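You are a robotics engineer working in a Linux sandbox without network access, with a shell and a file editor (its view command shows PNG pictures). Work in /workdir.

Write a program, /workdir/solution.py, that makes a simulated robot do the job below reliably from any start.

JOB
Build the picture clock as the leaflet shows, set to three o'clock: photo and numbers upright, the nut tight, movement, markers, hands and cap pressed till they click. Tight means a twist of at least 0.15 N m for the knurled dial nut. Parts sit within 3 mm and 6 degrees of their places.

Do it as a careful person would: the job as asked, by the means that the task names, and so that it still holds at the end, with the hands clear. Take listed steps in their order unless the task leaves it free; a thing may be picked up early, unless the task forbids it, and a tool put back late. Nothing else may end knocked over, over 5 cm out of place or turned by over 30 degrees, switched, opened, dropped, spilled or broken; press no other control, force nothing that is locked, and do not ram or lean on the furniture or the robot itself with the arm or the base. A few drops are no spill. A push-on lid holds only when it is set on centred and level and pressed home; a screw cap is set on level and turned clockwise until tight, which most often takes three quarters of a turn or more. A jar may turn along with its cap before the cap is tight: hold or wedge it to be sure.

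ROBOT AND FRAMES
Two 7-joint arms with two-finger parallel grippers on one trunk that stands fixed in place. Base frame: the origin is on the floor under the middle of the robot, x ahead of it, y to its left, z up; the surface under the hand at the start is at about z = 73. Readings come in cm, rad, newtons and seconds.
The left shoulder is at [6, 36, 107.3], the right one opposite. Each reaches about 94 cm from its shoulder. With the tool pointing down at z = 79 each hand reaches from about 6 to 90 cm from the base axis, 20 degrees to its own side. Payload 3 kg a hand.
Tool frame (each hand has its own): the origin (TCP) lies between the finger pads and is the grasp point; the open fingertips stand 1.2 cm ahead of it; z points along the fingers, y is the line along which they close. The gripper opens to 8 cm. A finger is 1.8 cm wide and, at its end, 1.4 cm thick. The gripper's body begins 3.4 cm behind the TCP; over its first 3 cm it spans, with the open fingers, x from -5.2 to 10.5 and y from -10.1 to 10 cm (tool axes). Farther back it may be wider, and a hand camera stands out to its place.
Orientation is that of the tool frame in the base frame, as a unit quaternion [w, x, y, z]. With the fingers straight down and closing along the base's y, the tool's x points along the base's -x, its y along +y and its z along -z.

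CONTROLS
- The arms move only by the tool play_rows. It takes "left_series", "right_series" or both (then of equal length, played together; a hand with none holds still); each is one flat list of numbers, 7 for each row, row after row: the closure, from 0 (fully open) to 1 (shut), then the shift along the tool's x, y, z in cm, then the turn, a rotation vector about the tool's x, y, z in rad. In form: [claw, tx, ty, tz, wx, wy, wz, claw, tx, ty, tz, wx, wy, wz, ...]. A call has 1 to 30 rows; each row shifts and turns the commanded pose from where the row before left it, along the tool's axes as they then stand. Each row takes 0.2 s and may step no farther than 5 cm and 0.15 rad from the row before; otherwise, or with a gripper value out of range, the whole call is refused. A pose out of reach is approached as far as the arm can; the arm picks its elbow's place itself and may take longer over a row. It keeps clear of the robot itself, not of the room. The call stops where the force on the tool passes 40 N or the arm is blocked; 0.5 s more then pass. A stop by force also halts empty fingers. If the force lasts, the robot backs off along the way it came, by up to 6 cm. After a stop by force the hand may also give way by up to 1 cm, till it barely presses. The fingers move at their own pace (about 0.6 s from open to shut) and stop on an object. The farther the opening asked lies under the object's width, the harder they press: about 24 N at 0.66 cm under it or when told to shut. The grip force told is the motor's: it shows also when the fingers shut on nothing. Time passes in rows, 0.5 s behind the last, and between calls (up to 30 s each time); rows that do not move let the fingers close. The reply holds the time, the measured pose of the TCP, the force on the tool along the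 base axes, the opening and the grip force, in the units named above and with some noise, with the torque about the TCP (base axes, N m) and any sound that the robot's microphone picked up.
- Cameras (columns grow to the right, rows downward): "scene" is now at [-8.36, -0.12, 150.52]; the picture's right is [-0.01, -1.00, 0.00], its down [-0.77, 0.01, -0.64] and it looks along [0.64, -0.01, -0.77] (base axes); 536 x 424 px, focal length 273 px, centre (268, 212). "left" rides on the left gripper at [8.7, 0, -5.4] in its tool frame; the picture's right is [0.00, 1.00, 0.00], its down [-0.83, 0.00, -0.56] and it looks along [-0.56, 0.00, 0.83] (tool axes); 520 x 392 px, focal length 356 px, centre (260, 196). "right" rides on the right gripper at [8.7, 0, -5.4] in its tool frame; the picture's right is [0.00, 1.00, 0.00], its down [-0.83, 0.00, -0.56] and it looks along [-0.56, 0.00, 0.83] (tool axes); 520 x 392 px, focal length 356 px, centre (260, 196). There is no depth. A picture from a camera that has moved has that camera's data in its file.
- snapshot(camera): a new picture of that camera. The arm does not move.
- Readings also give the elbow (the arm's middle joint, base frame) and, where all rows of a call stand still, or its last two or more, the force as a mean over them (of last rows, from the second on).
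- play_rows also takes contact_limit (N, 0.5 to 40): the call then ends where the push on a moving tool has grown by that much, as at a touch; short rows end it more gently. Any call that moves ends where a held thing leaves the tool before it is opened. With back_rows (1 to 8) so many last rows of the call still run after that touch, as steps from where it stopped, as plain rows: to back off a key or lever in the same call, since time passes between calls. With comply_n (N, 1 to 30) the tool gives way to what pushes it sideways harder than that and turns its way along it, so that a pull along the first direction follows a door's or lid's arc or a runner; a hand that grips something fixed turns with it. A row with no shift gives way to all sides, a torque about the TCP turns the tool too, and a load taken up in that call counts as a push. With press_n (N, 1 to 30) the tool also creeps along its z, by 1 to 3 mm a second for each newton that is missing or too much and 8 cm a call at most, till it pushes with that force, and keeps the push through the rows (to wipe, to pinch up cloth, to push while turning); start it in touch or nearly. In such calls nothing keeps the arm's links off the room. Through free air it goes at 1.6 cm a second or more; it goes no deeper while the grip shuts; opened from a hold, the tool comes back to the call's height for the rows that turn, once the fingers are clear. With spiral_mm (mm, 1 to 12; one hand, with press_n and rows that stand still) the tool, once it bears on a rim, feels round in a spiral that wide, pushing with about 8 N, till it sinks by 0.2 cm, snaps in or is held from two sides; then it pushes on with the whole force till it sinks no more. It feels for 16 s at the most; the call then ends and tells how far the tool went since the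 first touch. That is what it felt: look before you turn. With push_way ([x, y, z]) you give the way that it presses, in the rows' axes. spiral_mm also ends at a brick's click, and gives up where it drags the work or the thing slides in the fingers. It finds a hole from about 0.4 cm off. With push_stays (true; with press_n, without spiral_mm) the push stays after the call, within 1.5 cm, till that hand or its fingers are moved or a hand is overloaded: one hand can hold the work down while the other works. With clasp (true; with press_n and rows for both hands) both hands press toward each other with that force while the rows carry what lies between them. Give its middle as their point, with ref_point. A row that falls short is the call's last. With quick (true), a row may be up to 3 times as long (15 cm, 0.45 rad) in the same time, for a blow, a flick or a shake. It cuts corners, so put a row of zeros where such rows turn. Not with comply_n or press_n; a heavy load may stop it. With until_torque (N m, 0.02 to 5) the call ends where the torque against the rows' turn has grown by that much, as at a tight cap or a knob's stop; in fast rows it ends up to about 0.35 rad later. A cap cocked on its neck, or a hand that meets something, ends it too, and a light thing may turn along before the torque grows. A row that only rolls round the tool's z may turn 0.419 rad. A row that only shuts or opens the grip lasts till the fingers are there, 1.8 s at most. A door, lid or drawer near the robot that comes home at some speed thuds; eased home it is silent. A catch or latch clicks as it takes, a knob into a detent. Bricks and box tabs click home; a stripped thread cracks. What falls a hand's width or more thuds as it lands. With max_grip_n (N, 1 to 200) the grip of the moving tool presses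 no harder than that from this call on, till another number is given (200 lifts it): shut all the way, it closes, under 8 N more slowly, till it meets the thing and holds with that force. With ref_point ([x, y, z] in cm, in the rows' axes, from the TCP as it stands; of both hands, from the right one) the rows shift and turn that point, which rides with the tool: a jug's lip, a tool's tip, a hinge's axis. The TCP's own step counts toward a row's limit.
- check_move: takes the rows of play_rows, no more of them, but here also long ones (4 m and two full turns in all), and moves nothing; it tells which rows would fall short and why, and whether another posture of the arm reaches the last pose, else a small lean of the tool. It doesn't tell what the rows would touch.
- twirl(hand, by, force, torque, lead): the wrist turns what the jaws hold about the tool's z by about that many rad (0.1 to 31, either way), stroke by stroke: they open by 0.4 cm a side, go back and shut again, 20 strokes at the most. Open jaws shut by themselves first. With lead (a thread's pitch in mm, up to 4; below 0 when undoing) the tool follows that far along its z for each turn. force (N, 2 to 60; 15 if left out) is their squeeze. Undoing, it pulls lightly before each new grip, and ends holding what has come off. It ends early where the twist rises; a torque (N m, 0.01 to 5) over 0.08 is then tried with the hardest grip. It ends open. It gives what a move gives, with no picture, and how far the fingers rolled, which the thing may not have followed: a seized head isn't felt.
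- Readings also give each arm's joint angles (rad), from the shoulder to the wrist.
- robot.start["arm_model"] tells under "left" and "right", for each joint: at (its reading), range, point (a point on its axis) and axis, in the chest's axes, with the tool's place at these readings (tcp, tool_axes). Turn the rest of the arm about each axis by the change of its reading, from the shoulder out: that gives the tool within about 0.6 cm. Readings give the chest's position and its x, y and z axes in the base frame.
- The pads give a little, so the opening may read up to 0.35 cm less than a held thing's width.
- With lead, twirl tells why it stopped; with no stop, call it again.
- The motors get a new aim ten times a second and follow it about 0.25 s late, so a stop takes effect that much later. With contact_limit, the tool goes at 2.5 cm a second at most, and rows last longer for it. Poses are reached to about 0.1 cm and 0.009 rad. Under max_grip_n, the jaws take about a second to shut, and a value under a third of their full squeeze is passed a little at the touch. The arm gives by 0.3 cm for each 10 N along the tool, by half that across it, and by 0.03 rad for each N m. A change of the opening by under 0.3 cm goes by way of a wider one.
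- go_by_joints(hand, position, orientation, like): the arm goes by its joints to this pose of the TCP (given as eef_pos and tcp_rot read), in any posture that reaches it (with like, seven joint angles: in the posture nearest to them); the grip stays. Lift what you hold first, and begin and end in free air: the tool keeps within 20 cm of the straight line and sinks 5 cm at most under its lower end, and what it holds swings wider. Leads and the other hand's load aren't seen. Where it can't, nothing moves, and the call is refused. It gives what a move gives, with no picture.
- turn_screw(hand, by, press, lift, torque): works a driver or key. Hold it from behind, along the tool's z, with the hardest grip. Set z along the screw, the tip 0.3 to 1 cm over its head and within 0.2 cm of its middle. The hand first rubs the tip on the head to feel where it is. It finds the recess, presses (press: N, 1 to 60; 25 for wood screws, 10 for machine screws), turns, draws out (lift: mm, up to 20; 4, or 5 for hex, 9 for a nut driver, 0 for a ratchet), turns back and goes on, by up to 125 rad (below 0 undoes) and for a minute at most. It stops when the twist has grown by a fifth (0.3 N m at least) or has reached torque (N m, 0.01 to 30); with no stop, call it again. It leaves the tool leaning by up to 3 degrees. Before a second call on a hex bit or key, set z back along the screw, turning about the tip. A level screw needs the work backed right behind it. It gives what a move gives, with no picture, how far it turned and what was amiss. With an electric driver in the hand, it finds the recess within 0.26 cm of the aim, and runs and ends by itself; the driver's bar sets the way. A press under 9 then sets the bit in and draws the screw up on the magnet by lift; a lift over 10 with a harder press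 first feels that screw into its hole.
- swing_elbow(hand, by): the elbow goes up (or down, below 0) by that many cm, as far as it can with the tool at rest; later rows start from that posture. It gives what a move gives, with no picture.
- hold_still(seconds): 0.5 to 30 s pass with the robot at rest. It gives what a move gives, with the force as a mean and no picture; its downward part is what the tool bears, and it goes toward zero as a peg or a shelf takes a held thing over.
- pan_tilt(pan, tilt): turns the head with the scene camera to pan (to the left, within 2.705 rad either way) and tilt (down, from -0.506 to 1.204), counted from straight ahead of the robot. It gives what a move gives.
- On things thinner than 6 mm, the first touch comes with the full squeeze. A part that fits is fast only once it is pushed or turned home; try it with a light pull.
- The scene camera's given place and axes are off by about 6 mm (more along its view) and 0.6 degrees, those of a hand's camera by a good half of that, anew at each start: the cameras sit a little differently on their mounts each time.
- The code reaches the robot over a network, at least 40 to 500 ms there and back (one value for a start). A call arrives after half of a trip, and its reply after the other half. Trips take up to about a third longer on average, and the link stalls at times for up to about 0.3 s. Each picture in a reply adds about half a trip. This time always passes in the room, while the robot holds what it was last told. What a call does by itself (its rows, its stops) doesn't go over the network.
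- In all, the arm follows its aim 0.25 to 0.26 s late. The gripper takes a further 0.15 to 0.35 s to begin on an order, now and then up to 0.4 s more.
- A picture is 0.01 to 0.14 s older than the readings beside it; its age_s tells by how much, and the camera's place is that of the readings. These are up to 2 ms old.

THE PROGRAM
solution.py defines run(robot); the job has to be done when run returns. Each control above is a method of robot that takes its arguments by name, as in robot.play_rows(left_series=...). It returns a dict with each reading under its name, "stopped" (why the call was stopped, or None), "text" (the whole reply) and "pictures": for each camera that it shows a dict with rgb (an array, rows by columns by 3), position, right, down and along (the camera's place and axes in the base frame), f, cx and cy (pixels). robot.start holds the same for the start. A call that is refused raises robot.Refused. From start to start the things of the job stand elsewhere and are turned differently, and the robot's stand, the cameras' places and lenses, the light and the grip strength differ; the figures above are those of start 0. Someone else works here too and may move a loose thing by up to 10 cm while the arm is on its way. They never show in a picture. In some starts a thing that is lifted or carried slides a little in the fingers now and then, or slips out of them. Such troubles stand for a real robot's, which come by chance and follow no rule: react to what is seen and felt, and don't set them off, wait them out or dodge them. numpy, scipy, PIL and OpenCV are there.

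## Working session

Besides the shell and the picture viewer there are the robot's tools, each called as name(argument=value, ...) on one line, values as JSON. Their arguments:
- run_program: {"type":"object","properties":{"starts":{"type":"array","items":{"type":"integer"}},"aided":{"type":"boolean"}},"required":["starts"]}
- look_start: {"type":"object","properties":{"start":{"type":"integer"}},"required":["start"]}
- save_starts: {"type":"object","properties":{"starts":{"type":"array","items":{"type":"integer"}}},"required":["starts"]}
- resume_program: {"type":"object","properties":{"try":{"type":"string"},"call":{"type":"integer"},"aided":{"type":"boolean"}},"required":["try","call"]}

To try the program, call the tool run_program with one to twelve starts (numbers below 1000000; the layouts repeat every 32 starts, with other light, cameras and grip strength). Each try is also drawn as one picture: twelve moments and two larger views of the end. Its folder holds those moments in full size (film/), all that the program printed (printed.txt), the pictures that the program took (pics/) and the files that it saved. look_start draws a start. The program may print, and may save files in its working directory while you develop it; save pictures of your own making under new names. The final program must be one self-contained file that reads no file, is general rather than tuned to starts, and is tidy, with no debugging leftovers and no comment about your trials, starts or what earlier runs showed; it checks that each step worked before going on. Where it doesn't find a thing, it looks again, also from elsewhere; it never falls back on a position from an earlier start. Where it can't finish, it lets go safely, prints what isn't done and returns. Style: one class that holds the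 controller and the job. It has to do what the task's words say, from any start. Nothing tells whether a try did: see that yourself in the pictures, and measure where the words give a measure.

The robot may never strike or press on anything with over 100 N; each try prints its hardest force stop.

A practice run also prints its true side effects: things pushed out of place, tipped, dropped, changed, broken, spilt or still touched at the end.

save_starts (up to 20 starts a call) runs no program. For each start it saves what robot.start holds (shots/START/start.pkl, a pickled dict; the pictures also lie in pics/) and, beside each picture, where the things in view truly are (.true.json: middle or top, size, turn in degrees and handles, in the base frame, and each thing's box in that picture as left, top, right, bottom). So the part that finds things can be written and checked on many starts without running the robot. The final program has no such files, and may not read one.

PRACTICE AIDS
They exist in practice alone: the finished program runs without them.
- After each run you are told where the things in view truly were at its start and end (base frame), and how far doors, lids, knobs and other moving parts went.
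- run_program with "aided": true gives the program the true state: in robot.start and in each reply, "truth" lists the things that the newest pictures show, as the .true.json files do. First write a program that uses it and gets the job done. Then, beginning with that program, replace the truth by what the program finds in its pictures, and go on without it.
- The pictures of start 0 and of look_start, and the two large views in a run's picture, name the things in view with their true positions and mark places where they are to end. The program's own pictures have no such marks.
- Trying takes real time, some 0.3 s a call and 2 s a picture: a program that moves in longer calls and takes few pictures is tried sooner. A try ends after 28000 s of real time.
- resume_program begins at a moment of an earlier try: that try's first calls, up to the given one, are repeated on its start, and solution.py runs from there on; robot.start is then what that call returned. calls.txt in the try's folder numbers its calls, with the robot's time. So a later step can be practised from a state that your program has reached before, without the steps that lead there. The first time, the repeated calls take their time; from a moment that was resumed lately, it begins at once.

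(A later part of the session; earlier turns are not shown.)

```bash
cd /workdir; cat dev/d_reach.py
```

```text
# ---------------------------------------------------------------- room for the hand and reach of the arm

SIDES = {"left": 1, "right": -1}
PARKED = {hand: tool_pose((40, 37 * side, 108), 0) for hand, side in SIDES.items()}
READY = {hand: tool_pose((62, 16 * side, 102), -0.3 * side) for hand, side in SIDES.items()}


def lattice(xs, ys, zs, spacing):
    """Points on the sides and on the leading face of a box in the tool's frame."""
    points = np.array(list(product(*(np.linspace(*ends, 2 + int(np.ptp(ends) / spacing)) for ends in (xs, ys, zs)))))
    return points[(points == points.max(0)).any(1) | (points == points.min(0))[:, :2].any(1)]


FINGER = np.vstack([lattice((-0.9, 0.9), (0, 1.4), (-0.7, 1.2), 0.65),
                    [(x, y, z) for x in (-1.1, 0, 1.1) for y, z in ((2.1, -1.6), (2.8, -2.6))]])
BODY = np.vstack([lattice((-2.1, 2.1), (-10.2, 10.2), (-4.6, -3.4), 1.3), lattice((-2.2, 2.2), (-10.2, 10.2), (-13, -6), 2.3),
                  lattice((-5.2, -2), (-1.6, 1.6), (-8.5, -4.5), 1.3), lattice((3, 10.5), (-1.5, 1.5), (-8.3, -5.3), 1.4),
                  *[np.c_[ring(4.6, count=14), np.full(14, z)] for z in (-11, -14, -17, -20, -23, -27)]])
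SIGHT = np.linspace((1.7, 0, -1.5), (8.6, 0, -7.5), 9)
WRIST = np.vstack([np.c_[ring(7 * np.cos(a), count=14), np.full(14, -7 * np.sin(a))] for a in (0, 0.6, 1.1, 1.4)])


def widened(heights):
    """The heights as the fingers and the hand's body must respect them, each with four growing margins."""
    def grown(margins):
        return np.dstack([cv2.dilate(heights, disc(beside)) + TABLE + over for beside, over in margins])

    return Bag(fingers=grown(((0.2, 0.08), (0.2, 0.08), (0.4, 0.08), (0.8, 0.08))),
               body=grown(((0.4, 0.2), (0.8, 0.35), (1.4, 0.5), (2.6, 0.8))))


def posture(hand, tools):
    """For each tool pose: the wrist's place, the arm's spare reach, the yaw, and the last joint's turn off its middle."""
    shoulder, along = np.array([6, 36 * SIDES[hand], 107.3]), tools[:, :3, 2]
    flange = tools[:, :3, 3] - 20.7 * along
    outward = unit((flange - shoulder) * (1, 1, 0))
    wrist = flange - 8.8 * unit(outward - along * (outward * along).sum(1, keepdims=True))
    middle = np.arctan2(outward[:, 1], outward[:, 0]) - SIDES[hand] * np.pi / 4
    twist = wrap(np.arctan2(-tools[:, 0, 1], tools[:, 1, 1]) - middle)
    return Bag(wrist=wrist, slack=71.9 - np.linalg.norm(wrist - shoulder, axis=1), yaw=middle + twist, twist=np.abs(twist))


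def intrusion(heights, tools, points, origins=None):
    """For each tool pose and margin, how far the points lie under the heights."""
    world = (points @ tools[:, :3, :3].transpose(0, 2, 1) if origins is None else points) \
        + (tools[:, :3, 3] if origins is None else origins)[:, None]
    return (heights[map_cells(world)] - np.float32(world[..., 2:])).max(1)


def finger_points(opening):
    return np.vstack([(FINGER + (0, opening / 2, 0)) * (1, side, 1) for side in (1, -1)])


def effort(hand, tools, opening, room, lenient=False):
    """How awkward each tool pose is for the hand: 0 with room and reach to spare, infinite where it can't be."""
    tools = np.reshape(tools, (-1, 4, 4))
    arm, across = posture(hand, tools), -SIDES[hand] * tools[:, 1, 3]
    cost = ramp(-arm.slack, -4, -0.7) + 0.6 * ramp(arm.twist, 1.2, 2.55) + ramp(across, 6, 24)
    cost += 4 * ramp(-arm.slack, -0.7, 0.3) + 2 * ramp(arm.twist, 2.55, 2.8)
    cost[(arm.slack < 0.7 - 0.7 * lenient) | (arm.slack > 45) | (arm.twist > 2.55 + 0.25 * lenient) | (across > 24 + lenient)] = np.inf
    possible = np.flatnonzero(np.isfinite(cost))
    for chunk in (possible[k:k + 300] for k in range(0, len(possible), 300)):
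        for depth in (intrusion(room.fingers, tools[chunk], finger_points(opening)),
                      np.maximum(intrusion(room.body, tools[chunk], BODY),
                                 intrusion(room.body, tools[chunk], WRIST, arm.wrist[chunk]))):
            cost[chunk] += np.array([np.inf, 3 if lenient else np.inf, 1.2, 0.35, 0])[(depth <= 0).sum(1)]
    return cost


def path(hand, start, end, step=4.0, turn=0.14):
    """Tool poses from start (left out) to end, turning the way that the last joint allows."""
    ends = np.array([start, end])
    first, last = (np.r_[tool[:3, 3], yaw, turn_between(np.eye(4), inverse(tool_pose((0, 0, 0), yaw)) @ tool)]
                   for tool, yaw in zip(ends, posture(hand, ends).yaw))
    way = last - first
    count = int(max(np.linalg.norm(way[:3]) / step, (abs(way[3]) + np.linalg.norm(way[4:])) / turn)) + 1
    return [tool_pose(x[:3], x[3]) @ rigid(turn=x[4:]) for x in np.linspace(first, last, count + 1)[1:]]


def sweep(hand, start, goals, step=4.0, turn=0.14):
    poses = [start]
    for goal in goals:
        poses += path(hand, poses[-1], goal, step, turn)
    return poses


def raised(tool, by):
    return shifted(tool, by * UP)


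def route(hand, start, end, load, room):
    """Waypoints from start to end: up as far as the fingers and their load need, across and down."""
    def drawn_in(tool, by, height):
        inward = np.r_[(42, 8 * SIDES[hand]) - tool[:2, 3], 0]
        return shifted(tool, inward * min(1, by / (np.linalg.norm(inward) + 1e-6)) + max(0, height - tool[2, 3]) * UP)

    def waypoints(first, last, height):
        return [drawn_in(start, 0, height), drawn_in(start, first, height), drawn_in(end, last, height), drawn_in(end, 0, height)]

    options = []
    for first, last in ((0, 0), (10, 0), (0, 10), (10, 10), (22, 22)):
        tools = np.array(sweep(hand, start, waypoints(first, last, 0), 1.5))
        arm = posture(hand, tools)
        depth = np.max([intrusion(room.body, tools, load), intrusion(room.body, tools, BODY),
                        intrusion(room.body, tools, WRIST, arm.wrist)], 0)[:, 1:] + 1.0
        for margin, risk in enumerate((8, 3, 0)):
            height = np.max((tools[:, 2, 3] + depth[:, margin])[depth[:, margin] > 0], initial=TABLE)
            cost = risk + max(0, height - 82) + 0.3 * (first + last) + 20 * max(0, 0.5 - arm.slack.min())
            options.append((cost, first, last, height))
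    _, first, last, height = min(options)
    if height > 112:
        raise RuntimeError("there is no clear way for the hand")
    return waypoints(first, last, height) + [end]


# ---------------------------------------------------------------- the leaflet's steps and how to hold the parts

def handling(width, band, low, entry, force):
    """How to hold and fit a part: its width between the fingers, the heights on it that they may pinch, the
    least height of the fingertips over its foot, how high over its seat it can first touch, and the push."""
    return Bag(width=width, band=band, low=low, entry=entry, force=force)


HANDLING = {
    "movement": handling(1.2, (2.2, 3.8), 2.0, 3.1, 20), "photo": handling(3.36, (0.45, 1.4), 0.57, 4.5, 10),
    "nut": handling(2.6, (0, 0.76), 0.2, 3.1, 5), "tile": handling(2.6, (0.8, 1.7), 1.08, 0.8, 12),
    "stud": handling(1.6, (0.8, 1.6), 1.08, 0.8, 12), "hour": handling(1.8, (0, 0.8), 0.2, 2.2, 12),
    "minute": handling(1.8, (0, 0.8), 0.2, 1.3, 12), "cap": handling(1.62, (0, 0.8), 0.18, 0.5, 12),
    "candle": handling(2.2, (6.0, 7.8), 5.8, 0, 0),
}
BLADES = {"hour": (1, 0, 0), "minute": (0, 1, 0)}
UPRIGHTING = [(0, 0), (0.15, 1.5), (0.95, 4), (QUARTER, 5), (1.75, 5.5), (1.85, 6.5), (1.95, 8)]  # (tilt when put down, cost)


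def leaflet_steps(case):
    def step(name, kind, seat, number=None):
        return Bag(name=name, kind=kind, seat=rigid(seat), number=number, surveys=0, done=False)

    holes = sorted(STUD_HOLES, key=lambda hole: carry(case, (*hole, 0))[1])
    return [step("movement", "movement", (0, 0, 0.5)), step("photo", "photo", (0, 0, 2.3), 0), step("nut", "nut", (0, 0, 3.7)),
            *[step(f"tile {number}", "tile", (*hole, CASE_TOP - PIN), number) for number, hole in TILE_HOLES.items()],
            *[step(f"stud {k + 1}", "stud", (*hole, CASE_TOP - PIN)) for k, hole in enumerate(holes)],
            step("hour hand", "hour", (0, 0, 4.6)), step("minute hand", "minute", (0, 0, 5.5)), step("cap", "cap", (0, 0, 6.3))]


def upright(part):
    return lean(part.pose) < 0.2


def lowest(points, pose):
    return carry(pose, points)[:, 2].min()


def grasps(part, manner):
    """Ways to pinch the part, as a list of groups of (tool pose, cost); those of a group differ only by a shift.

    A rough pinch comes from any side, so that the part may turn as the fingers close. One that is
    set aside has the part by one finger, which sweeps it along the table toward the other.
    """
    how, axis = HANDLING[part.kind], part.pose[:3, 2]
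    line = carry(part.pose, np.outer(np.linspace(*how.band, 17), UP))
    limit = part.pose[2, 3] + how.low if upright(part) and not manner.aside else lowest(SHAPES[part.kind].corners, part.pose) + 0.15
    pitches = (0, -0.2, 0.2, -0.35, 0.35, -0.5, 0.5, 0.6, -0.65, -0.8) if upright(part) or manner.aside else np.arange(-0.88, 0.6, 0.08)
    if abs(axis[2]) < 0.95 and not manner.rough:
        yaws = np.arctan2(axis[1], axis[0]) + turns(2)
    else:
        yaws = heading(part.pose) + turns(4 if part.kind == "tile" and not manner.rough else 48 if manner.lenient else 24)
    groups = []
    for yaw, pitch in product(yaws, pitches):
        tool, cost, over = tool_pose(line[8], yaw, pitch), (2.5 if upright(part) or manner.rough else 0.5) * abs(pitch), 0
        if manner.rough:
            across = carry(inverse(tool) @ part.pose, SHAPES[part.kind].corners)[:, 1]
            spare = manner.opening - np.ptp(across)
            if spare < 0.3:
                continue
            tool = tool @ rigid((0, (across.min() + across.max() + manner.aside * (spare - 0.5)) / 2, 0))
            cost += abs(np.sin(2 * (yaw - heading(part.pose))))
        if part.kind in BLADES:
            toward_camera = tool_pose((0, 0, 0), yaw)[:3, 0] @ part.pose[:3, :3] @ BLADES[part.kind]
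            cost += 0.8 * (1 - toward_camera) if abs(toward_camera) > 0.6 else 3
            over = 0.1 * (abs(toward_camera) <= 0.6)
        tool = raised(tool, max(limit + over - lowest(FINGER, tool), -0.3))
        group = []
        for slide in np.linspace(-1.6, 1.6, 17):
            slid = shifted(tool, slide * np.array([np.cos(yaw), np.sin(yaw), 0]))
            x, _, z = ((line - slid[:3, 3]) @ slid[:3, :3]).T
            pinched = (np.abs(x) < 0.75) & (z < 1.2)
            length = pinched.mean() * np.ptp(how.band)
            if length > 0.28:
                group.append((slid, cost + 4 * max(0, 0.55 - length) + 0.8 * abs(x[pinched].mean())))
        if group:
            groups.append(sorted(group, key=lambda grasp: grasp[1])[:6])
    return groups


def touches(part):
    """Ways to set the tip of one open finger on the part's top or on its blade, grouped like grasps."""
    points = [np.r_[hub_of(part)[:2], carry(part.pose, SHAPES[part.kind].corners)[:, 2].max()]]
    if part.kind in BLADES:
        blade = np.array(BLADES[part.kind])
        points.append(carry(part.pose, ((SHAPES[part.kind].corners @ blade).max() - 0.8) * blade + 0.15 * UP))
    groups = []
    for point, yaw, pitch, side in product(points, turns(48), (-0.2, -0.5, -0.65, -0.8), (1, -1)):
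        tool = tool_pose(point, yaw, pitch) @ rigid(turn=(0.02 * side, 0, 0)) @ rigid((0.9, -4.7 * side, -1.2))
        groups.append([(tool, abs(pitch))])
    return groups


def pickups(part, hand, room, manner, failures=()):
    """The grasps that the hand can reach, as (the tool's pose in the part's frame, cost); the best first.

    A grasp costs more if the camera can't see the part from it or if one like it has failed. After two, it is left out.
    """
    def distrust(tool):
        alike = sum(gap(old, tool) < 2 and np.linalg.norm(turn_between(old, tool)) < 0.5 for old in failures)
        return (0, 3, np.inf)[min(alike, 2)] + 3 * (intrusion(room.fingers, tool[None], SIGHT)[0, 0] > 0)

    groups = touches(part) if manner.drags else grasps(part, manner)
    costs = iter(effort(hand, [tool for group in groups for tool, _ in group], manner.opening, room, manner.lenient))
    best = [min(((tool, cost + next(costs)) for tool, cost in group), key=lambda grasp: grasp[1]) for group in groups]
    holds = [(inverse(part.pose) @ tool, cost + distrust(tool)) for tool, cost in best]
    return sorted((hold for hold in holds if hold[1] < np.inf), key=lambda hold: hold[1])


def manner_of(opening, lenient=True, rough=False, aside=0, drags=False):
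    """A way to go about a part: the fingers' opening, whether the hand may come very near other things, and the kind of hold."""
    return Bag(opening=opening, lenient=lenient, rough=rough, aside=aside, drags=drags)


def manners(part):
    """Ways to go about picking the part up, from the safest to the last resort."""
    width = HANDLING[part.kind].width
    ways = [manner_of(width + 1.2, False), manner_of(width + 0.5, False), manner_of(width + 0.35)]
    if part.kind == "tile" or part.kind in ROUND and not upright(part):
        ways += [manner_of(width + more, rough=True) for more in (1.4, 1.0, 0.6)]
    if part.kind not in ("movement", "photo", "candle"):
        ways += [manner_of(opening, lenient, True, aside) for lenient in (False, True) for opening in (4.5, 6, 8) for aside in (1, -1)]
    return ways


def access(part, heights, failures):
    """The cost of the safest way to pinch the part among these heights; infinite if there is none."""
    room = widened(heights)
    for rank, manner in enumerate(manner for manner in manners(part) if not manner.aside):
        costs = [cost for hand in SIDES for _, cost in pickups(part, hand, room, manner, failures)]
        if costs:
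            return 2 * rank + min(costs)
    return np.inf


def layings(part, hold, spots, yaw, rough):
    """Poses to put the held part down in, as (pose, cost): upright, or else nearer to it, or at least in the open."""
    now, axis = lean(part.pose), (part.pose @ hold)[:3, 1]
    tilts = [(now, 0 if upright(part) else 12 + 12 * part.layings)]
    if not rough:
        tilts = [(0, 0)] if upright(part) else tilts + [(tilt, cost) for tilt, cost in UPRIGHTING if tilt < now - 0.3]
    toward_upright = np.sign(np.cross(part.pose[:3, 2], UP) @ axis) if now < 3 else 0
    for (tilt, cost), way in product(tilts, (1, -1)):
        turned = rigid(turn=way * (now - tilt) * axis) @ part.pose
        if (way == (toward_upright or 1) or now >= 3) and (turned @ hold)[2, 2] < -0.55:
            turned = raised(turned, TABLE - min(lowest(SHAPES[part.kind].corners, turned), lowest(FINGER, turned @ hold) - 0.12))
            fall = lowest(SHAPES[part.kind].corners, turned) - TABLE
            for turn in turns(12):
                pose = yawed((0, 0, 0), turn) @ turned
                astray = 0 if part.kind in ROUND else 0.2 * abs(wrap(heading(pose) - yaw))
                for place, crowding in spots:
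                    yield shifted(pose, np.r_[place - pose[:2, 3], 0]), cost + crowding + astray + (10 if tilt < 0.2 else 1) * fall


def cheapest_moves(hand, options, release, room, lenient=False):
    """Of the options (hold, end pose of the part, cost), those whose end the hand can reach, with their whole cost."""
    costs = effort(hand, [end @ hold for hold, end, _ in options], release, room, lenient) + [cost for _, _, cost in options]
    return [Bag(hand=hand, hold=options[k][0], end=options[k][1], cost=costs[k]) for k in np.argsort(costs)[:12] if costs[k] < np.inf]


def open_spots(heights, count=3):
    """Places on the table where both hands have the most room to put a part down, as (place, cost)."""
    cost = (ramp(-distance_to(heights > 0), -8, -2.5) * 3 + ramp(-distance_to(heights > 3), -13, -5)
            + np.linalg.norm((PLACES - (44, 0)) / (14, 22), axis=-1) ** 2 + 9 * (PLACES[..., 0] < 36))
    spots = []
    for _ in range(count):
        cell = np.unravel_index(cost.argmin(), CELLS)
        spots.append((map_place(cell), 0.5 * cost[cell]))
        cost[away_from(map_place(cell)) < 7] = np.inf
    return spots


def viewing_pose(point, yaw, pitch, distance):
    """The tool pose whose camera looks at the point from that far."""
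    camera = tool_pose((0, 0, 0), yaw, pitch) @ MOUNT
    return tool_pose(point - distance * camera[:3, 2] - camera[:3, 3], yaw, pitch)
```

```bash
cd /workdir; sed -n 1,360p dev/e_job.py
```

```text
# ---------------------------------------------------------------- the robot at work

SURVEY = [(x, y, yaw, pitch) for x, yaw, pitch, ys in (
    (66, -1.5, 0, (-29,)), (48, -1.5, 0, (-29,)), (58, -0.7, -0.05, (-28, -18, -8, 2)),
    (58, 0.7, -0.05, (-2, -12, -22, -32)), (36, 0, -0.2, (-32, -21, -10, 1))) for y in ys]
NUT_TORQUE = 0.2
CANDLE_SHIFT, DRAG = 3.6, 8.0
GIVE = 0.03  # cm that the arm gives for each newton


class ClockBuilder:
    """Moves the arms, keeps track of the parts and works through the leaflet's steps.

    A step that goes wrong raises RuntimeError; the hand is then freed and the step is tried afresh.
    """

    def __init__(self, robot):
        self.robot, self.reading = robot, robot.start
        self.closure = dict.fromkeys(SIDES, 0.0)
        self.hand = "right"
        self.cameras = {hand: Bag(fault=np.eye(4), wood=None) for hand in SIDES}
        self.case = self.rack = self.leaflet = self.walls = self.obstacles = self.held = None
        self.steps, self.fitted, self.loose = [], [], []
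        self.leads, self.blind_spots, self.failures, self.candle_homes = [], [], [], []
        self.offsets = cycle([(0, 0, 0, 0), (-2, 5, 0, 0), (3, 2, 0, 0)])
        self.mapped = False
        self.clicks = 0

    # -------- arms

    def tool(self, hand=None):
        hand = hand or self.hand
        turn = Rotation.from_quat(np.roll(self.reading[f"{hand}_tcp_rot"], -1)).as_rotvec()
        return rigid(self.reading[f"{hand}_eef_pos"], turn)

    def width(self):
        return self.reading[f"{self.hand}_width"]

    def note(self, reply):
        """Keeps a reply's readings and counts the clicks heard. True if nothing stopped the call."""
        self.reading = reply
        words = re.findall("[a-z]+", reply["text"])
        self.clicks += words.count("snap") - words.count("pop")
        return not reply["stopped"]

    def series(self, hand, poses):
        """The argument of play_rows that leads through the poses."""
        steps = [inverse(first) @ second for first, second in zip(poses, poses[1:])]
        rows = [(self.closure[hand], *step[:3, 3], *turn_between(np.eye(4), step)) for step in steps]
        return {f"{hand}_series": [float(value) for row in rows for value in row]}

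    def play(self, poses, **options):
        """Plays the hand through the poses. True if it got to the last one."""
        for first in range(0, len(poses) - 1, 30):
            done = self.note(self.robot.play_rows(**self.series(self.hand, poses[first:first + 31]), **options))
            if self.held and self.width() < 0.3:
                self.leads += [self.tool()[:3, 3], poses[first][:3, 3]]
                self.held = None
                raise RuntimeError("the part slipped out of the fingers")
            if not done:
                return False
        return True

    def move(self, goals, step=4.0, tolerance=1.0):
        """Moves through free air, coming to rest at each goal."""
        poses = [self.tool()]
        for goal in goals:
            if goal is goals[-1] or np.abs(goal - poses[-1]).max() > 0.01:
                poses += path(self.hand, poses[-1], goal, step) + [goal]
        if not self.play(poses):
            raise RuntimeError(f"the arm was stopped: {self.reading['stopped']}")
        if np.linalg.norm(self.tool()[:3, 3] - goals[-1][:3, 3]) > tolerance:
            raise RuntimeError("the arm fell short")

    def settle(self, goal):
        """Makes up for the arm's friction with a few small corrections."""
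        for _ in range(3):
            if np.abs(goal - self.tool())[:3, 3].max() > 0.04 or np.linalg.norm(turn_between(self.tool(), goal)) > 0.005:
                self.move([goal], 1.5)

    def creep(self, goal, limit, step=0.25):
        """Goes slowly toward the goal. False if a touch of limit newtons came first."""
        return self.play(sweep(self.hand, self.tool(), [goal, goal], step), contact_limit=limit)

    def grip(self, width):
        self.closure[self.hand] = 1 - width / 8
        self.play([self.tool()] * 2)

    def rise(self, by):
        self.move([raised(self.tool(), by)], 1.5, np.inf)

    def slack(self):
        """How far the held part can slide along the fingers before it leaves them."""
        return 1.2 - carry(self.held.pose, SHAPES[self.held.part.kind].corners)[:, 2].min()

    def travel(self, goal, opening=None, tolerance=1.0):
        """Takes the hand and its load to the goal, over all that stands between."""
        load = finger_points(max(self.width(), opening or 0))
        if self.held:
            points = carry(self.held.pose, SHAPES[self.held.part.kind].points)
            load = np.vstack([load, points, points + self.slack() * UP])
        waypoints = route(self.hand, self.tool(), goal, load, self.room())
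        if opening:
            self.closure[self.hand] = 1 - opening / 8
        self.move(waypoints, 3.0 if self.held else 4.0, tolerance)

    def swing(self, goal):
        """Goes by the joints to a pose high over the table, which leaves the arm untwisted with its elbow up."""
        if self.tool()[2, 3] < 96:
            self.travel(READY[self.hand], tolerance=np.inf)
        if self.tool()[2, 3] < TABLE + 11:
            raise RuntimeError("the arm can't rise")
        outward = np.arctan2(36 - SIDES[self.hand] * goal[1, 3], goal[0, 3] - 6)
        orientation = np.roll(Rotation.from_matrix(goal[:3, :3]).as_quat(), 1)
        if not self.note(self.robot.go_by_joints(hand=self.hand, position=goal[:3, 3].tolist(), orientation=orientation.tolist(),
                                                 like=[float(outward), 0, 0, 2.3, 0, 1, 0])):
            raise RuntimeError(f"the arm was stopped: {self.reading['stopped']}")

    def untwist(self):
        joints = self.reading[f"{self.hand}_joint angles"]
        if joints[1] < 0 or abs(joints[2]) > 0.5:
            self.swing(READY[self.hand])

    def use(self, hand):
        """Makes this the working hand; the other one goes out of its way."""
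        for self.hand in SIDES:
            if self.hand != hand and gap(self.tool(), PARKED[self.hand]) > 2:
                self.swing(PARKED[self.hand])
        self.hand = hand
        if hand:
            self.untwist()

    def within_reach(self, hand, goals):
        self.use(hand)
        poses = sweep(hand, self.tool(), goals, 100, 1.0)
        return "every row is in reach" in self.robot.check_move(**self.series(hand, poses))["text"]

    # -------- what stands where

    def boards(self):
        """What parts can lie on."""
        photo = [(SHAPES["photo"], self.case @ step.seat) for step in self.fitted if step.kind == "photo"]
        return [(SHAPES["case"], self.case), (SHAPES["rack"], self.rack)] + photo

    def screens(self):
        """What parts can hide behind."""
        return self.boards() + [(SHAPES["leaflet"], self.leaflet)] + [solid_of(part) for part in self.loose if part.kind == "candle"]

    def built(self):
        return [(SHAPES[step.kind], self.case @ step.seat) for step in self.fitted]

    def solids(self, *without):
        return (self.boards()[:2] + self.built() + [(SHAPES["hanger"], self.case)]
                + [solid_of(part) for part in self.loose if not any(part is other for other in without)])

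    def heights(self, *without):
        return np.maximum(self.obstacles, relief(self.solids(*without)))

    def room(self):
        return widened(self.heights())

    def sockets(self):
        return np.vstack([carry(pose, np.c_[holes, np.zeros(len(holes))])[:, :2] for pose, holes in (
            (self.case, [*TILE_HOLES.values(), *STUD_HOLES]), (self.rack, RACK_ROUND_HOLES + RACK_SQUARE_HOLES))])

    def kinds_left(self):
        return list(dict.fromkeys(step.kind for step in self.steps[len(self.fitted):]))

    def forget(self, part):
        """Takes the part off the list. The map can't do without a candle, and has to be made anew."""
        self.loose = [other for other in self.loose if other is not part]
        self.mapped &= part.kind != "candle"

    # -------- looking

    def picture(self, hand):
        return dict(self.robot.snapshot(camera=hand)["pictures"][hand], tool=self.tool(hand))

    def look(self):
        return make_view(self.picture(self.hand), self.hand, self.width(), self.cameras[self.hand])

    def look_at(self, point, earlier=(), distance=27):
        """A view of the point from the best place within reach, away from the earlier views' places."""
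        tools = np.array([viewing_pose(point, yaw, pitch, distance) for yaw in turns(12) for pitch in (-0.4, -0.15, 0.15, 0.45)])
        eyes = (tools @ MOUNT)[:, :3, 3]
        cost = (np.tile([0, 0.2, 0.6, 1.2], 12) + 10 * (tools[:, 0, 3] > 78)
                + [5 * hidden(point[None], eye, self.screens())[0] for eye in eyes]
                + sum(3 * np.exp(-((eyes - view.eye) ** 2).sum(1) / 100) for view in earlier))
        room, options = self.room(), []
        for hand in SIDES:
            turn = np.abs(posture(hand, tools).yaw - posture(hand, self.tool(hand)[None]).yaw)
            total = cost + effort(hand, tools, 8, room) + 0.15 * turn + 0.5 * (hand != self.hand)
            options += [(total[k], hand, k) for k in np.flatnonzero(np.isfinite(total))]
        for _, hand, k in sorted(options)[:5]:
            if self.within_reach(hand, [tools[k]]):
                self.travel(tools[k], 8)
                return [self.look()]
        return []

    def scan(self):
        """Both hands take pictures of the table from well above it."""
        pictures = {hand: [] for hand in SIDES}
        self.closure = dict.fromkeys(SIDES, 0.0)
        for x, y, yaw, pitch in np.add(SURVEY, next(self.offsets)):
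            goals = {"left": tool_pose((0, 0, 0), yaw, pitch), "right": tool_pose((0, 0, 0), yaw or min(0, y / 64), pitch)}
            ways = {hand: sweep(hand, self.tool(hand), [shifted(goal, (x, y + 42 * (hand == "left"), 105) - (goal @ MOUNT)[:3, 3])], 4.5)
                    for hand, goal in goals.items()}
            rows, series = max(map(len, ways.values())) + 1, {}
            for hand, poses in ways.items():
                series.update(self.series(hand, poses + poses[-1:] * (rows - len(poses))))
            if not self.note(self.robot.play_rows(**series)):
                raise RuntimeError(f"the arms were stopped: {self.reading['stopped']}")
            for hand in SIDES:
                pictures[hand].append(self.picture(hand))
        for hand in SIDES:
            self.cameras[hand].wood = wood_hue(pictures[hand])
        return [make_view(picture, hand, 8, self.cameras[hand]) for hand in SIDES for picture in pictures[hand]]

    def fit_boards(self, views, case, rack, reaches):
        return calibrate(views, [(SHAPES["case face"], case), (SHAPES["rack"], rack)], self.cameras, reaches)

    def find_boards(self, views):
        case = find_board(views, [*TILE_HOLES.values(), *STUD_HOLES], CASE_TOP, QUARTER)
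        rack = find_board(views, RACK_ROUND_HOLES + RACK_SQUARE_HOLES, RACK_TOP, np.pi)
        case, rack = self.fit_boards(views, case, rack, (0.8, 0.6, 0.4, 0.25, 0.15, 0.1))
        if agreement(views, SHAPES["case face"], case) < 0.3:
            raise RuntimeError("the case was not found")
        self.case = upright_case(views, case)
        self.rack = max(rack, rack @ yawed((0, 0, 0), np.pi), key=lambda pose: agreement(views, SHAPES["rack"], pose))
        self.steps = leaflet_steps(self.case)

    def close_views(self, hand, point):
        """Views from all round the point, from as near as the hand works."""
        tools = np.array([tool_pose(point, yaw) for yaw in turns(16)])
        yaws = posture(hand, tools).yaw
        usable = [k for k in np.argsort(yaws) if effort(hand, tools[k], 8, self.room())[0] < 2]
        views = []
        for k in dict.fromkeys(part[0] for part in (usable, usable[len(usable) // 3:], usable[2 * len(usable) // 3:], usable[-1:]) if part):
            if self.within_reach(hand, [tools[k]]):
                self.travel(tools[k], 8)
                views.append(self.look())
        return views

    def survey(self):
        """Maps the table: the case, the rack, what is in the way, and the loose parts."""
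        if self.obstacles is not None:
            self.use(None)
        self.hand, self.mapped = "right", False
        for part in self.loose:
            part.inspected = False
        views = self.scan()
        if not self.fitted:
            self.find_boards(views)
        elif not self.case_at(seek_case(views, self.case, self.built())):
            raise RuntimeError("the case was not found")
        self.leaflet = find_leaflet(views, self.boards())
        self.walls = find_walls(views, self.boards(), self.leaflet)
        columns = find_columns(views, self.boards())
        candles = list(find_candles(views, find_obstacles(columns, self.boards(), [], self.walls), self.boards()))
        self.candle_homes = self.candle_homes or [candle.pose[:2, 3] for candle in candles]
        self.loose = [part for part in self.loose if part.kind != "candle"] + candles
        self.take_stock(views, relief(self.boards()[:1]) == 0 if self.obstacles is None else np.ones(CELLS, bool))
        self.obstacles = find_obstacles(columns, self.boards(), self.loose, self.walls)
        self.blind_spots = [hub_of(part) for part in self.loose if doubtful(part)] + blind_spots(views, self.screens(), self.walls)
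        if not self.fitted:
            views += self.close_views("left", self.rack[:3, 3] + (RACK_TOP + 4.5) * UP)
            views += self.close_views("right", self.case[:3, 3] + (CASE_TOP + 3.5) * UP)
            self.case, self.rack = self.fit_boards(views, self.case, self.rack, (0.25, 0.15, 0.1, 0.07))
        self.mapped = True

    def take_stock(self, views, wanted):
        """Brings the list of loose parts up to date for the wanted cells. Doubtful parts are made out afresh."""
        screens, wanted = self.screens(), wanted & (distance_to(self.walls > 0) > 0.6) & (PLACES[..., 0] > 30)
        for part in self.loose:
            shown = best_views(views, hub_of(part), screens, 4) if part.kind != "candle" else []
            if shown and wanted[map_cells(hub_of(part))] and (doubtful(part) or merit(shown, part.kind, part.pose, screens) < 0.3):
                self.forget(part)
        known = self.built()[2 * (len(self.fitted) > 1):] + [(SHAPES["hanger"], self.case)] + [solid_of(part) for part in self.loose]
        self.loose += find_parts(views, self.kinds_left(), relief(self.boards()), screens, self.sockets(), wanted, known)

    def search(self, place):
        """Looks from two sides for parts around the place."""
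        point, views = np.r_[place[:2], TABLE + 0.8 + relief(self.boards())[map_cells(place)]], []
        for _ in range(2):
            views += self.look_at(point, views)
        if views:
            self.take_stock(views, away_from(place) < 16)

    def case_at(self, pose):
        if pose is not None:
            self.case = pose
        return pose is not None

    def check_case(self, view, things):
        """Follows the case; if it has been pushed away, looks for it from higher up. True if the view showed it."""
        def blockers(seen):
            return things + ([(SHAPES[self.held.part.kind], seen.tool @ self.held.pose)] if self.held else [])

        guesses = [(shifted(self.case, (x, y, 0)), 0.25) for x, y in [(0, 0), *ring(0.5, count=4)]]
        if self.case_at(follow_case([view], guesses, blockers(view))):
            return True
        self.rise(TABLE + 22 - self.tool()[2, 3])
        view = self.look()
        if not self.case_at(seek_case([view], self.case, blockers(view)[len(things):])):
            self.mapped = False
            raise RuntimeError("the case is not where it was")
        return False

    def check_hold(self, view):
        """Measures how the part sits in the fingers, where it may have slid or swung. True if that could be seen."""
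        kind, start = self.held.part.kind, view.tool @ self.held.pose
        model = SHAPES[kind]
        pinch = view.tool @ rigid(carry(self.held.pose, np.mean(HANDLING[kind].band) * UP))

        def fit(shifts, swings, spread, doubt):
            fits = [refine([view], model, pinch @ rigid((x, 0, z), (0, swing, 0)) @ inverse(pinch) @ start,
                           spread, (0.15, 0.1, 0.05), frame=pinch) for x, z in shifts for swing in swings]
            return max(((agreement([view], model, pose) - doubt, pose) for pose in fits), key=lambda one: one[0])

        around, free = ((0, 0), (0, 0.35), (-0.35, 0), (0.35, 0)), (0.15, 0.08, 0.25, 0.08, 0.15, 0.15)
        fits = [fit(((0, 0), (-0.2, 0), (0.2, 0)), [0], (0.1, 0.03, 0.03, 0.005, 0.01, 0.04), 0),
                fit(around, [0], (0.15, 0.08, 0.2, 0.06, 0.06, 0.12), 0.08), fit(around, (-0.3, 0.3), free, 0.15)]
        if max(score for score, _ in fits) < 0.5:
            fits.append(fit(around, (-1.5, -1.2, -0.9, -0.6, 0.6, 0.9, 1.2, 1.5), free, 0.2))
            fits.append(fit([(0, z) for z in np.arange(0.3, self.slack() + 0.4, 0.4)], [0], free, 0.15))
        log('  fits', *[f'{s:.2f} {dp(self.held.pose, inverse(view.tool) @ p)}' for s, p in fits[:2]], *[f'{s:.2f}' for s, p in fits[2:]])  #DBG
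        score, pose = max(fits, key=lambda one: one[0])
        self.held.sure = score > 0.35
        if self.held.sure:
            self.held.pose = inverse(view.tool) @ pose
        return self.held.sure

    # -------- choosing a part and a way to move it

    def candidates(self, step):
        """The loose parts that are, or on a closer look may be, the step's part; the likeliest first."""
        def doubt(part):
            if part.kind == step.kind and part.number in (step.number, None):
                return (part.number != step.number) + 0.5 * (not upright(part)) + doubtful(part)
            return 3 - part.merit if part.kind == LOOK_ALIKES.get(step.kind) and not part.inspected else np.inf

        near = [part for part in self.loose if doubt(part) < np.inf]
        return sorted(near, key=lambda part: doubt(part) - 0.2 * part.layings - part.merit)

    def in_the_way(self, step):
        """The loose parts that lie on the case where the step's part is to go."""
        taken = distance_to(relief([(SHAPES[step.kind], self.case @ step.seat)]) > 0) < 1.0
        return [part for part in self.loose if (taken & (relief([solid_of(part)]) > 0)).any()]

    def moves(self, part, step):
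        """Ways to bring the part to its seat, or else nearer to that by putting it down afresh; the best first."""
        heights, seat = self.heights(part), self.case @ step.seat
        room, spots = widened(heights), open_spots(heights)
        seats = [seat @ yawed((0, 0, 0), turn) for turn in turns(24 if part.kind in ROUND else 1)]
        seated = Bag(kind=step.kind, pose=seat)
        afresh = min((cost for hand in SIDES for _, cost in pickups(seated, hand, room, manners(seated)[0])), default=9)
        for manner in manners(part):
            ready = part.kind == step.kind and part.number == step.number and upright(part) and not manner.rough
```

```bash
cd /workdir; sed -n 361,720p dev/e_job.py
```

```text
            release, moves = (manner.opening if manner.rough else HANDLING[part.kind].width) + 0.8, []
            for hand in SIDES:
                holds = pickups(part, hand, room, manner, self.failures)
                direct = [(hold, end, cost) for hold, cost in holds for end in seats if ready]
                anew = [(hold, end, cost + more + afresh + 1.2 + 2 * part.layings * ready)
                         for hold, cost in holds[:8 if upright(part) or manner.rough else None]
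                         for end, more in layings(part, hold, spots, heading(seat), manner.rough)]
                for options, final in ((direct, True), (anew, False)):
                    moves += [Bag(final=final, **vars(move), **vars(manner)) for move in cheapest_moves(hand, options, release, room)]
            yield from sorted(moves, key=lambda move: move.cost)[:24:3]

    def shifts(self, part, manner, ends):
        """Moves that take the part to one of the ends, given as (pose, cost); the best first."""
        room, moves = widened(self.heights(part)), []
        for hand in SIDES:
            options = [(hold, end, cost + more) for hold, cost in pickups(part, hand, room, manner, self.failures) for end, more in ends]
            moves += [Bag(final=False, **vars(move), **vars(manner))
                      for move in cheapest_moves(hand, options, manner.opening, room, manner.lenient)]
        return sorted(moves, key=lambda move: move.cost)

    def drags(self, part):
        """Moves that draw the part along the table with one finger, to where a hand can pinch it."""
        heights, ends = self.heights(part), []
        for x, y in ring(DRAG, count=12):
            way = [shifted(part.pose, (share * x, share * y, 0)) for share in (0.25, 0.5, 0.75, 1)]
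            if not heights[relief([(SHAPES[part.kind], pose) for pose in way]) > 0].any():
                ends.append((way[-1], access(Bag(kind=part.kind, pose=way[-1]), heights, [])))
        return self.shifts(part, manner_of(8, drags=True), ends)

    def candle_shifts(self, candle, part):
        """Moves that set a candle a little off its place, so that a hand can get at the part beside it."""
        home = min(self.candle_homes, key=lambda place: np.linalg.norm(place - candle.pose[:2, 3]))
        untouched = np.linalg.norm(home - candle.pose[:2, 3]) < 1
        heights, others, ends = self.heights(candle), self.heights(candle, part), []
        for place in ring(CANDLE_SHIFT, *home, count=12):
            end = shifted(candle.pose, np.r_[place - candle.pose[:2, 3], 0])
            if distance_to(heights > 0)[map_cells(place)] > 1.8:
                cost = access(part, np.maximum(others, relief([(SHAPES["candle"], end)])), self.failures)
                ends.append((end, min(cost, 30 if untouched else np.inf) - 0.2 * gap(end, part.pose)))
        return self.shifts(candle, manners(candle)[0], ends)

    def clearings(self, part, step):
        """For a part that no hand can get at: (neighbour, move) that would make room for one."""
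        near = [other for other in self.loose if other is not part and gap(other.pose, part.pose) < 11]
        candles = [other for other in near if other.kind == "candle"]
        for other in near:
            if other.kind != "candle" and access(part, self.heights(part, other), self.failures) < np.inf:
                yield from ((other, move) for move in self.moves(other, step))
        if candles and access(part, self.heights(part, *candles), self.failures) < np.inf:
            yield from sorted(((candle, move) for candle in candles for move in self.candle_shifts(candle, part)),
                              key=lambda option: option[1].cost)

    def options(self, step):
        """(part, move, whether the move only makes room) that would bring the step on; the best first."""
        blocking, parts = self.in_the_way(step), self.candidates(step)
        for part in blocking + parts:
            yield from ((part, move, bool(blocking)) for move in self.moves(part, step) if not blocking or part is blocking[0])
        for part in blocking or [part for part in parts if part.kind == step.kind and not doubtful(part)]:
            yield from ((other, move, True) for other, move in self.clearings(part, step))
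            yield from ((part, move, True) for move in self.drags(part))

    def choose(self, step):
        """The best option that the arm can carry out. Looks again, nearby and then all over, while there is none."""
        tried = None
        while True:
            while self.leads:
                known = list(self.loose)
                self.search(self.leads.pop(0))
                if any(part.kind == step.kind and not any(part is old for old in known) for part in self.loose):
                    self.leads = []
            stock = [id(part) for part in self.loose]
            for part, move, makes_room in self.options(step) if stock != tried else ():
                grasp, end = part.pose @ move.hold, move.end @ move.hold
                if self.within_reach(move.hand, [raised(grasp, 7), grasp, raised(grasp, 7), raised(end, 6), end]):
                    return part, move, makes_room
            tried = stock
            if self.blind_spots:
                self.leads, self.blind_spots = self.blind_spots, []
            elif step.surveys < 2:
                step.surveys, tried = step.surveys + 1, None
                self.survey()
            else:
                raise LookupError("its part is not to be found within reach")

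    # -------- handling a part

    def inspect(self, part, move):
        """Comes down over the part and looks at it twice. True if it is what it seemed and lies as it did."""
        before, number, views, blockers = part.pose, part.number, [], self.solids(part)
        self.travel(raised(part.pose @ move.hold, 7), move.opening)
        for height in (7, 2.6):
            reached = not views or self.creep(raised(part.pose @ move.hold, height), 5, 0.5)
            views.append(self.look())
            part.pose = track(views, part, blockers)
            part.merit = merit(views[-1:], part.kind, part.pose, blockers)
            if part.merit < 0.28 or not reached:
                self.forget(part)
                self.leads.append(hub_of(part))
                raise RuntimeError("the part is not where it was")
        spot = spot_at(hub_of(part), KINDS[part.kind].paint, part.width, relief(self.boards()), self.sockets())
        other = identify(views, self.kinds_left(), spot, blockers) if part.kind not in ("movement", "photo") else None
        same = not other or (other.kind == part.kind and abs(lean(other.pose) - lean(part.pose)) < 0.2
                             and abs(other.pose[2, 3] - part.pose[2, 3]) < 0.3)
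        if not same:
            margin = 0.01 + 0.1 * np.linalg.norm(hub_of(other) - hub_of(part))
            same = other.merit < merit(views, part.kind, part.pose, blockers) + margin
        if not same:
            part.kind, part.pose, part.merit, part.number = other.kind, other.pose, other.merit, None
        read_face(views, part, blockers)
        part.inspected = True
        return same and part.number == number and np.linalg.norm(turn_between(before, part.pose)) < 0.3

    def pick(self, part, move):
        goal, how = part.pose @ move.hold, HANDLING[part.kind]
        self.settle(raised(goal, 2.6))
        untouched = self.creep(goal, 4, 0.3)
        if self.tool()[2, 3] - goal[2, 3] < (0.6 if untouched else 0.25):
            self.settle(goal)
            self.grip(0)
        self.forget(part)
        if not (0.5 < self.width() < move.opening - 0.15 if move.rough else -0.4 < self.width() - how.width < 0.25):
            self.leads.append(hub_of(part))
            if self.width() > 0.3:
                self.grip(move.opening)
            raise RuntimeError("the fingers did not get the part")
        pose = inverse(self.tool()) @ part.pose
        self.held = Bag(part=part, pose=shifted(pose, (0, -carry(pose, np.mean(how.band) * UP)[1], 0)), sure=not move.rough)
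        if relief(self.boards()[:1])[map_cells(hub_of(part))] > 0 and not self.creep(raised(self.tool(), 1.0), 2.5):
            self.release()
            raise RuntimeError("the part is fast in the case")
        self.rise(2.5)

    def drag(self, part, move):
        """Sets one finger on the part and draws it along the table."""
        goal, way = part.pose @ move.hold, (move.end - part.pose)[:3, 3]
        self.settle(raised(goal, 1.0))
        self.forget(part)
        self.leads.append(hub_of(part) + way / 2)
        if not self.creep(raised(goal, -0.4), 2, 0.15):
            tool = self.tool()
            self.play([tool] * 4 + path(self.hand, tool, shifted(tool, way), 0.4), press_n=4, push_way=(-tool[2, :3]).tolist())
        self.rise(4)

    def holding_at(self, pose):
        """The tool pose that puts the held part at this pose."""
        return pose @ inverse(self.held.pose)

    def release(self):
        width, self.held = self.width(), None
        self.grip(width + 0.9)

    def lay(self, end):
        """Puts the held part down on the table in that pose."""
        part = self.held.part
        over = 1.8 + self.slack() + (0 if self.held.sure else SHAPES[part.kind].extent)
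        self.travel(self.holding_at(raised(end, over)))
        sure = self.held.sure and self.check_hold(self.look())
        goal = self.holding_at(end)
        if effort(self.hand, raised(goal, 0.3), self.width(), self.room())[0] == np.inf:
            goal = shifted(self.tool(), (0, 0, goal[2, 3] - self.tool()[2, 3]))
        if sure:
            self.settle(raised(goal, 1.0))
        if not self.creep(raised(goal, -0.4), 2, 0.15):
            self.move([raised(self.tool(), max(0, GIVE * (self.reading[f"{self.hand}_contact_force"][2] - 1)))])
        part.pose, part.layings = self.tool() @ self.held.pose, part.layings + 1
        self.release()
        self.rise(5)
        if sure and lean(part.pose) < 0.25:
            part.pose = resting(part.kind, 0, heading(part.pose), hub_of(part), TABLE)
            self.loose.append(part)
        else:
            self.leads.append(hub_of(part))

    def press(self, force):
        """Pushes straight down, feeling round for the hole."""
        tool = self.tool()
        self.play([tool] * 4, press_n=force, spiral_mm=2.5, push_way=(-tool[2, :3]).tolist())

    def push_home(self, step):
        """Lowers the held part into its seat, ledge by ledge. True once it has clicked or, if it has no catch, is down."""
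        def above_seat():
            return (self.tool() @ self.held.pose)[2, 3] - (self.case @ step.seat)[2, 3]

        def home():
            return self.clicks > clicks or above_seat() < {"nut": 0.75, "photo": 0.3}.get(step.kind, -np.inf)

        clicks, force = self.clicks, HANDLING[step.kind].force
        for _ in range(4):
            self.creep(raised(self.tool(), -above_seat() - 0.4), 3)
            if not home() and above_seat() < 0.35:
                self.creep(raised(self.tool(), -0.3 - GIVE * force), force, 0.08)
            before = above_seat()
            if not home():
                self.press(force)
            if home() or not 0.3 < above_seat() < before - 0.25:
                break
        return home()

    def insert(self, step, end):
        """Takes the held part to its seat and presses it home."""
        entry, seat, near = HANDLING[step.kind].entry, inverse(self.case) @ end, False
        self.travel(self.holding_at(raised(end, entry + 4)))
        for _ in range(6):
            view = self.look()
            if not self.check_hold(view):
                raise RuntimeError("the part has turned over in the fingers")
            in_view = self.check_case(view, self.built())
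            goal = self.holding_at(self.case @ seat)
            if effort(self.hand, raised(goal, 0.3), self.width(), self.room(), True)[0] == np.inf:
                raise RuntimeError("the hand can't reach the seat with the part as it is held")
            if not in_view:
                self.travel(raised(goal, entry + 4))
            self.settle(raised(goal, entry + 0.7))
            if near and in_view:
                if self.push_home(step):
                    return self.release()
                self.rise(goal[2, 3] + entry + 0.9 - self.tool()[2, 3])
            near = True
        raise RuntimeError("the part would not go into its seat")

    def tighten(self, step):
        """Turns the nut down its thread till it stands up to the twist that counts as tight."""
        axis = (self.case @ step.seat)[:3, 3] + 1.45 * UP
        room, yaws = self.room(), turns(24)
        costs = effort(self.hand, [tool_pose(axis + 0.7 * UP, yaw) for yaw in yaws], 3.6, room)
        tool = tool_pose(axis, yaws[np.argmin(sum(np.roll(np.minimum(costs, 50), k) for k in range(-5, 6)))])
        if np.linalg.norm(self.tool()[:3, 3] - axis) > 2:
            self.travel(raised(tool, 2), 3.6)
        for _ in range(4):
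            self.grip(3.6)
            self.settle(tool)
            self.note(self.robot.twirl(hand=self.hand, by=20, force=25, torque=NUT_TORQUE + 0.05, lead=0.2))
            self.grip(3.6)
            self.settle(tool)
            self.grip(0)
            tight = not self.play([tool @ yawed((0, 0, 0), turn) for turn in np.arange(0, 0.6, 0.04)], until_torque=NUT_TORQUE)
            self.grip(3.6)
            if tight:
                return
        raise RuntimeError("the nut would not tighten")

    def sits_right(self, step, views):
        """Whether the views show the step's part in its seat, neither raised nor turned."""
        seat, model = self.case @ step.seat, SHAPES[step.kind]
        blockers = self.boards()[:1] + [(SHAPES[other.kind], self.case @ other.seat) for other in self.fitted if other is not step]
        pose = refine(views, model, seat, (0.03, 0.03, 0.3, 0.01, 0.01, 0.2 * (step.kind not in ROUND)), (0.25, 0.15, 0.1, 0.05), blockers, seat)
        log('  verify', step.name, dp(seat, pose), round(agreement(views, model, pose, blockers), 2), true_near(carry(seat, model.middle)))  #DBG
        return agreement(views, model, pose, blockers) > 0.25 and abs(pose[2, 3] - seat[2, 3]) < 0.3 and abs(turn_between(seat, pose)[2]) < 0.1

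    def verify(self, step):
        """Looks whether the part has stayed in its seat, if need be from two more sides."""
        self.rise(6)
        views = [self.look()]
        if self.check_case(views[0], self.built()) and self.sits_right(step, views):
            return
        for _ in range(2):
            views += self.look_at((self.case @ step.seat)[:3, 3], views, 20)
        if not self.sits_right(step, views[1:]):
            self.fitted.pop()
            self.leads.append((self.case @ step.seat)[:3, 3])
            raise RuntimeError("the part does not sit right")

    # -------- the job

    def bring(self, step):
        """One go at the step's part: it ends seated, or better placed or better known for the next go."""
        part, move, makes_room = self.choose(step)
        self.failures.append(part.pose @ move.hold)
        wanted = self.inspect(part, move) and (makes_room or part.kind == step.kind and part.number in (None, step.number))
        if wanted and move.drags:
            return self.drag(part, move)
        if wanted:
            self.pick(part, move)
        if wanted or part.kind == step.kind:
            self.failures.pop()
        if not wanted:
            self.rise(4)
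        elif move.final:
            self.insert(step, move.end)
            self.fitted.append(step)
        else:
            self.lay(move.end)

    def attempt(self, step):
        """Carries the step on from where it stands."""
        if not self.mapped:
            self.survey()
        if step in self.fitted:
            self.look_at((self.case @ step.seat)[:3, 3], distance=20)
        else:
            self.bring(step)
        if step in self.fitted:
            if step.kind == "nut":
                self.tighten(step)
            self.verify(step)
            step.done = True

    def free_hand(self):
        """Lifts the hand clear and puts down what it holds."""
        self.rise(max(1.0, TABLE + 11 - self.tool()[2, 3]))
        if self.held:
            self.untwist()
            part, hold, heights = self.held.part, inverse(self.held.pose), self.heights()
            part.pose = self.tool() @ self.held.pose
            options = [(hold, end, cost) for end, cost in layings(part, hold, open_spots(heights), heading(part.pose), not self.held.sure)]
            moves = cheapest_moves(self.hand, options, self.width() + 0.8, widened(heights))
            self.lay(moves[0].end if moves else shifted(part.pose, np.r_[open_spots(heights)[0][0], TABLE + 2] - hub_of(part)))

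    def persist(self, action, done, setbacks):
        """Repeats the action till done() holds, freeing the hand after each of at most so many setbacks."""
        trouble = False
        for _ in range(3 * setbacks):
            try:
                if trouble or self.held:
                    self.free_hand()
                    trouble = False
                action()
            except (RuntimeError, self.robot.Refused) as error:
                trouble, setbacks = True, setbacks - 1
                print("Setback:", error)
            if done():
                return
            if setbacks < 0:
                break
        raise LookupError("it failed too often")

    def build(self):
        try:
            self.persist(self.survey, lambda: self.mapped, 2)
            for step in self.steps:
                self.persist(lambda: self.attempt(step), lambda: step.done, 12)
            print("The clock is built and set to three o'clock.")
        except LookupError as error:
            left = [step.name for step in self.steps if not step.done] or ["the whole clock"]
            print(f"Gave up on {left[0]}: {error}. Not done: {', '.join(left)}.")
        if self.obstacles is not None:
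            self.withdraw()

    def withdraw(self):
        """Leaves both hands empty and clear of the clock."""
        try:
            self.persist(lambda: self.use(None), lambda: self.hand is None, 3)
        except LookupError:
            print("The hands could not be parked.")
            if self.held:
                self.held = None
                self.creep(raised(self.tool(), TABLE + 1.4 - self.tool()[2, 3]), 3)
                self.release()
                self.play(sweep(self.hand, self.tool(), [raised(self.tool(), 8)]))


def run(robot):
    ClockBuilder(robot).build()
```

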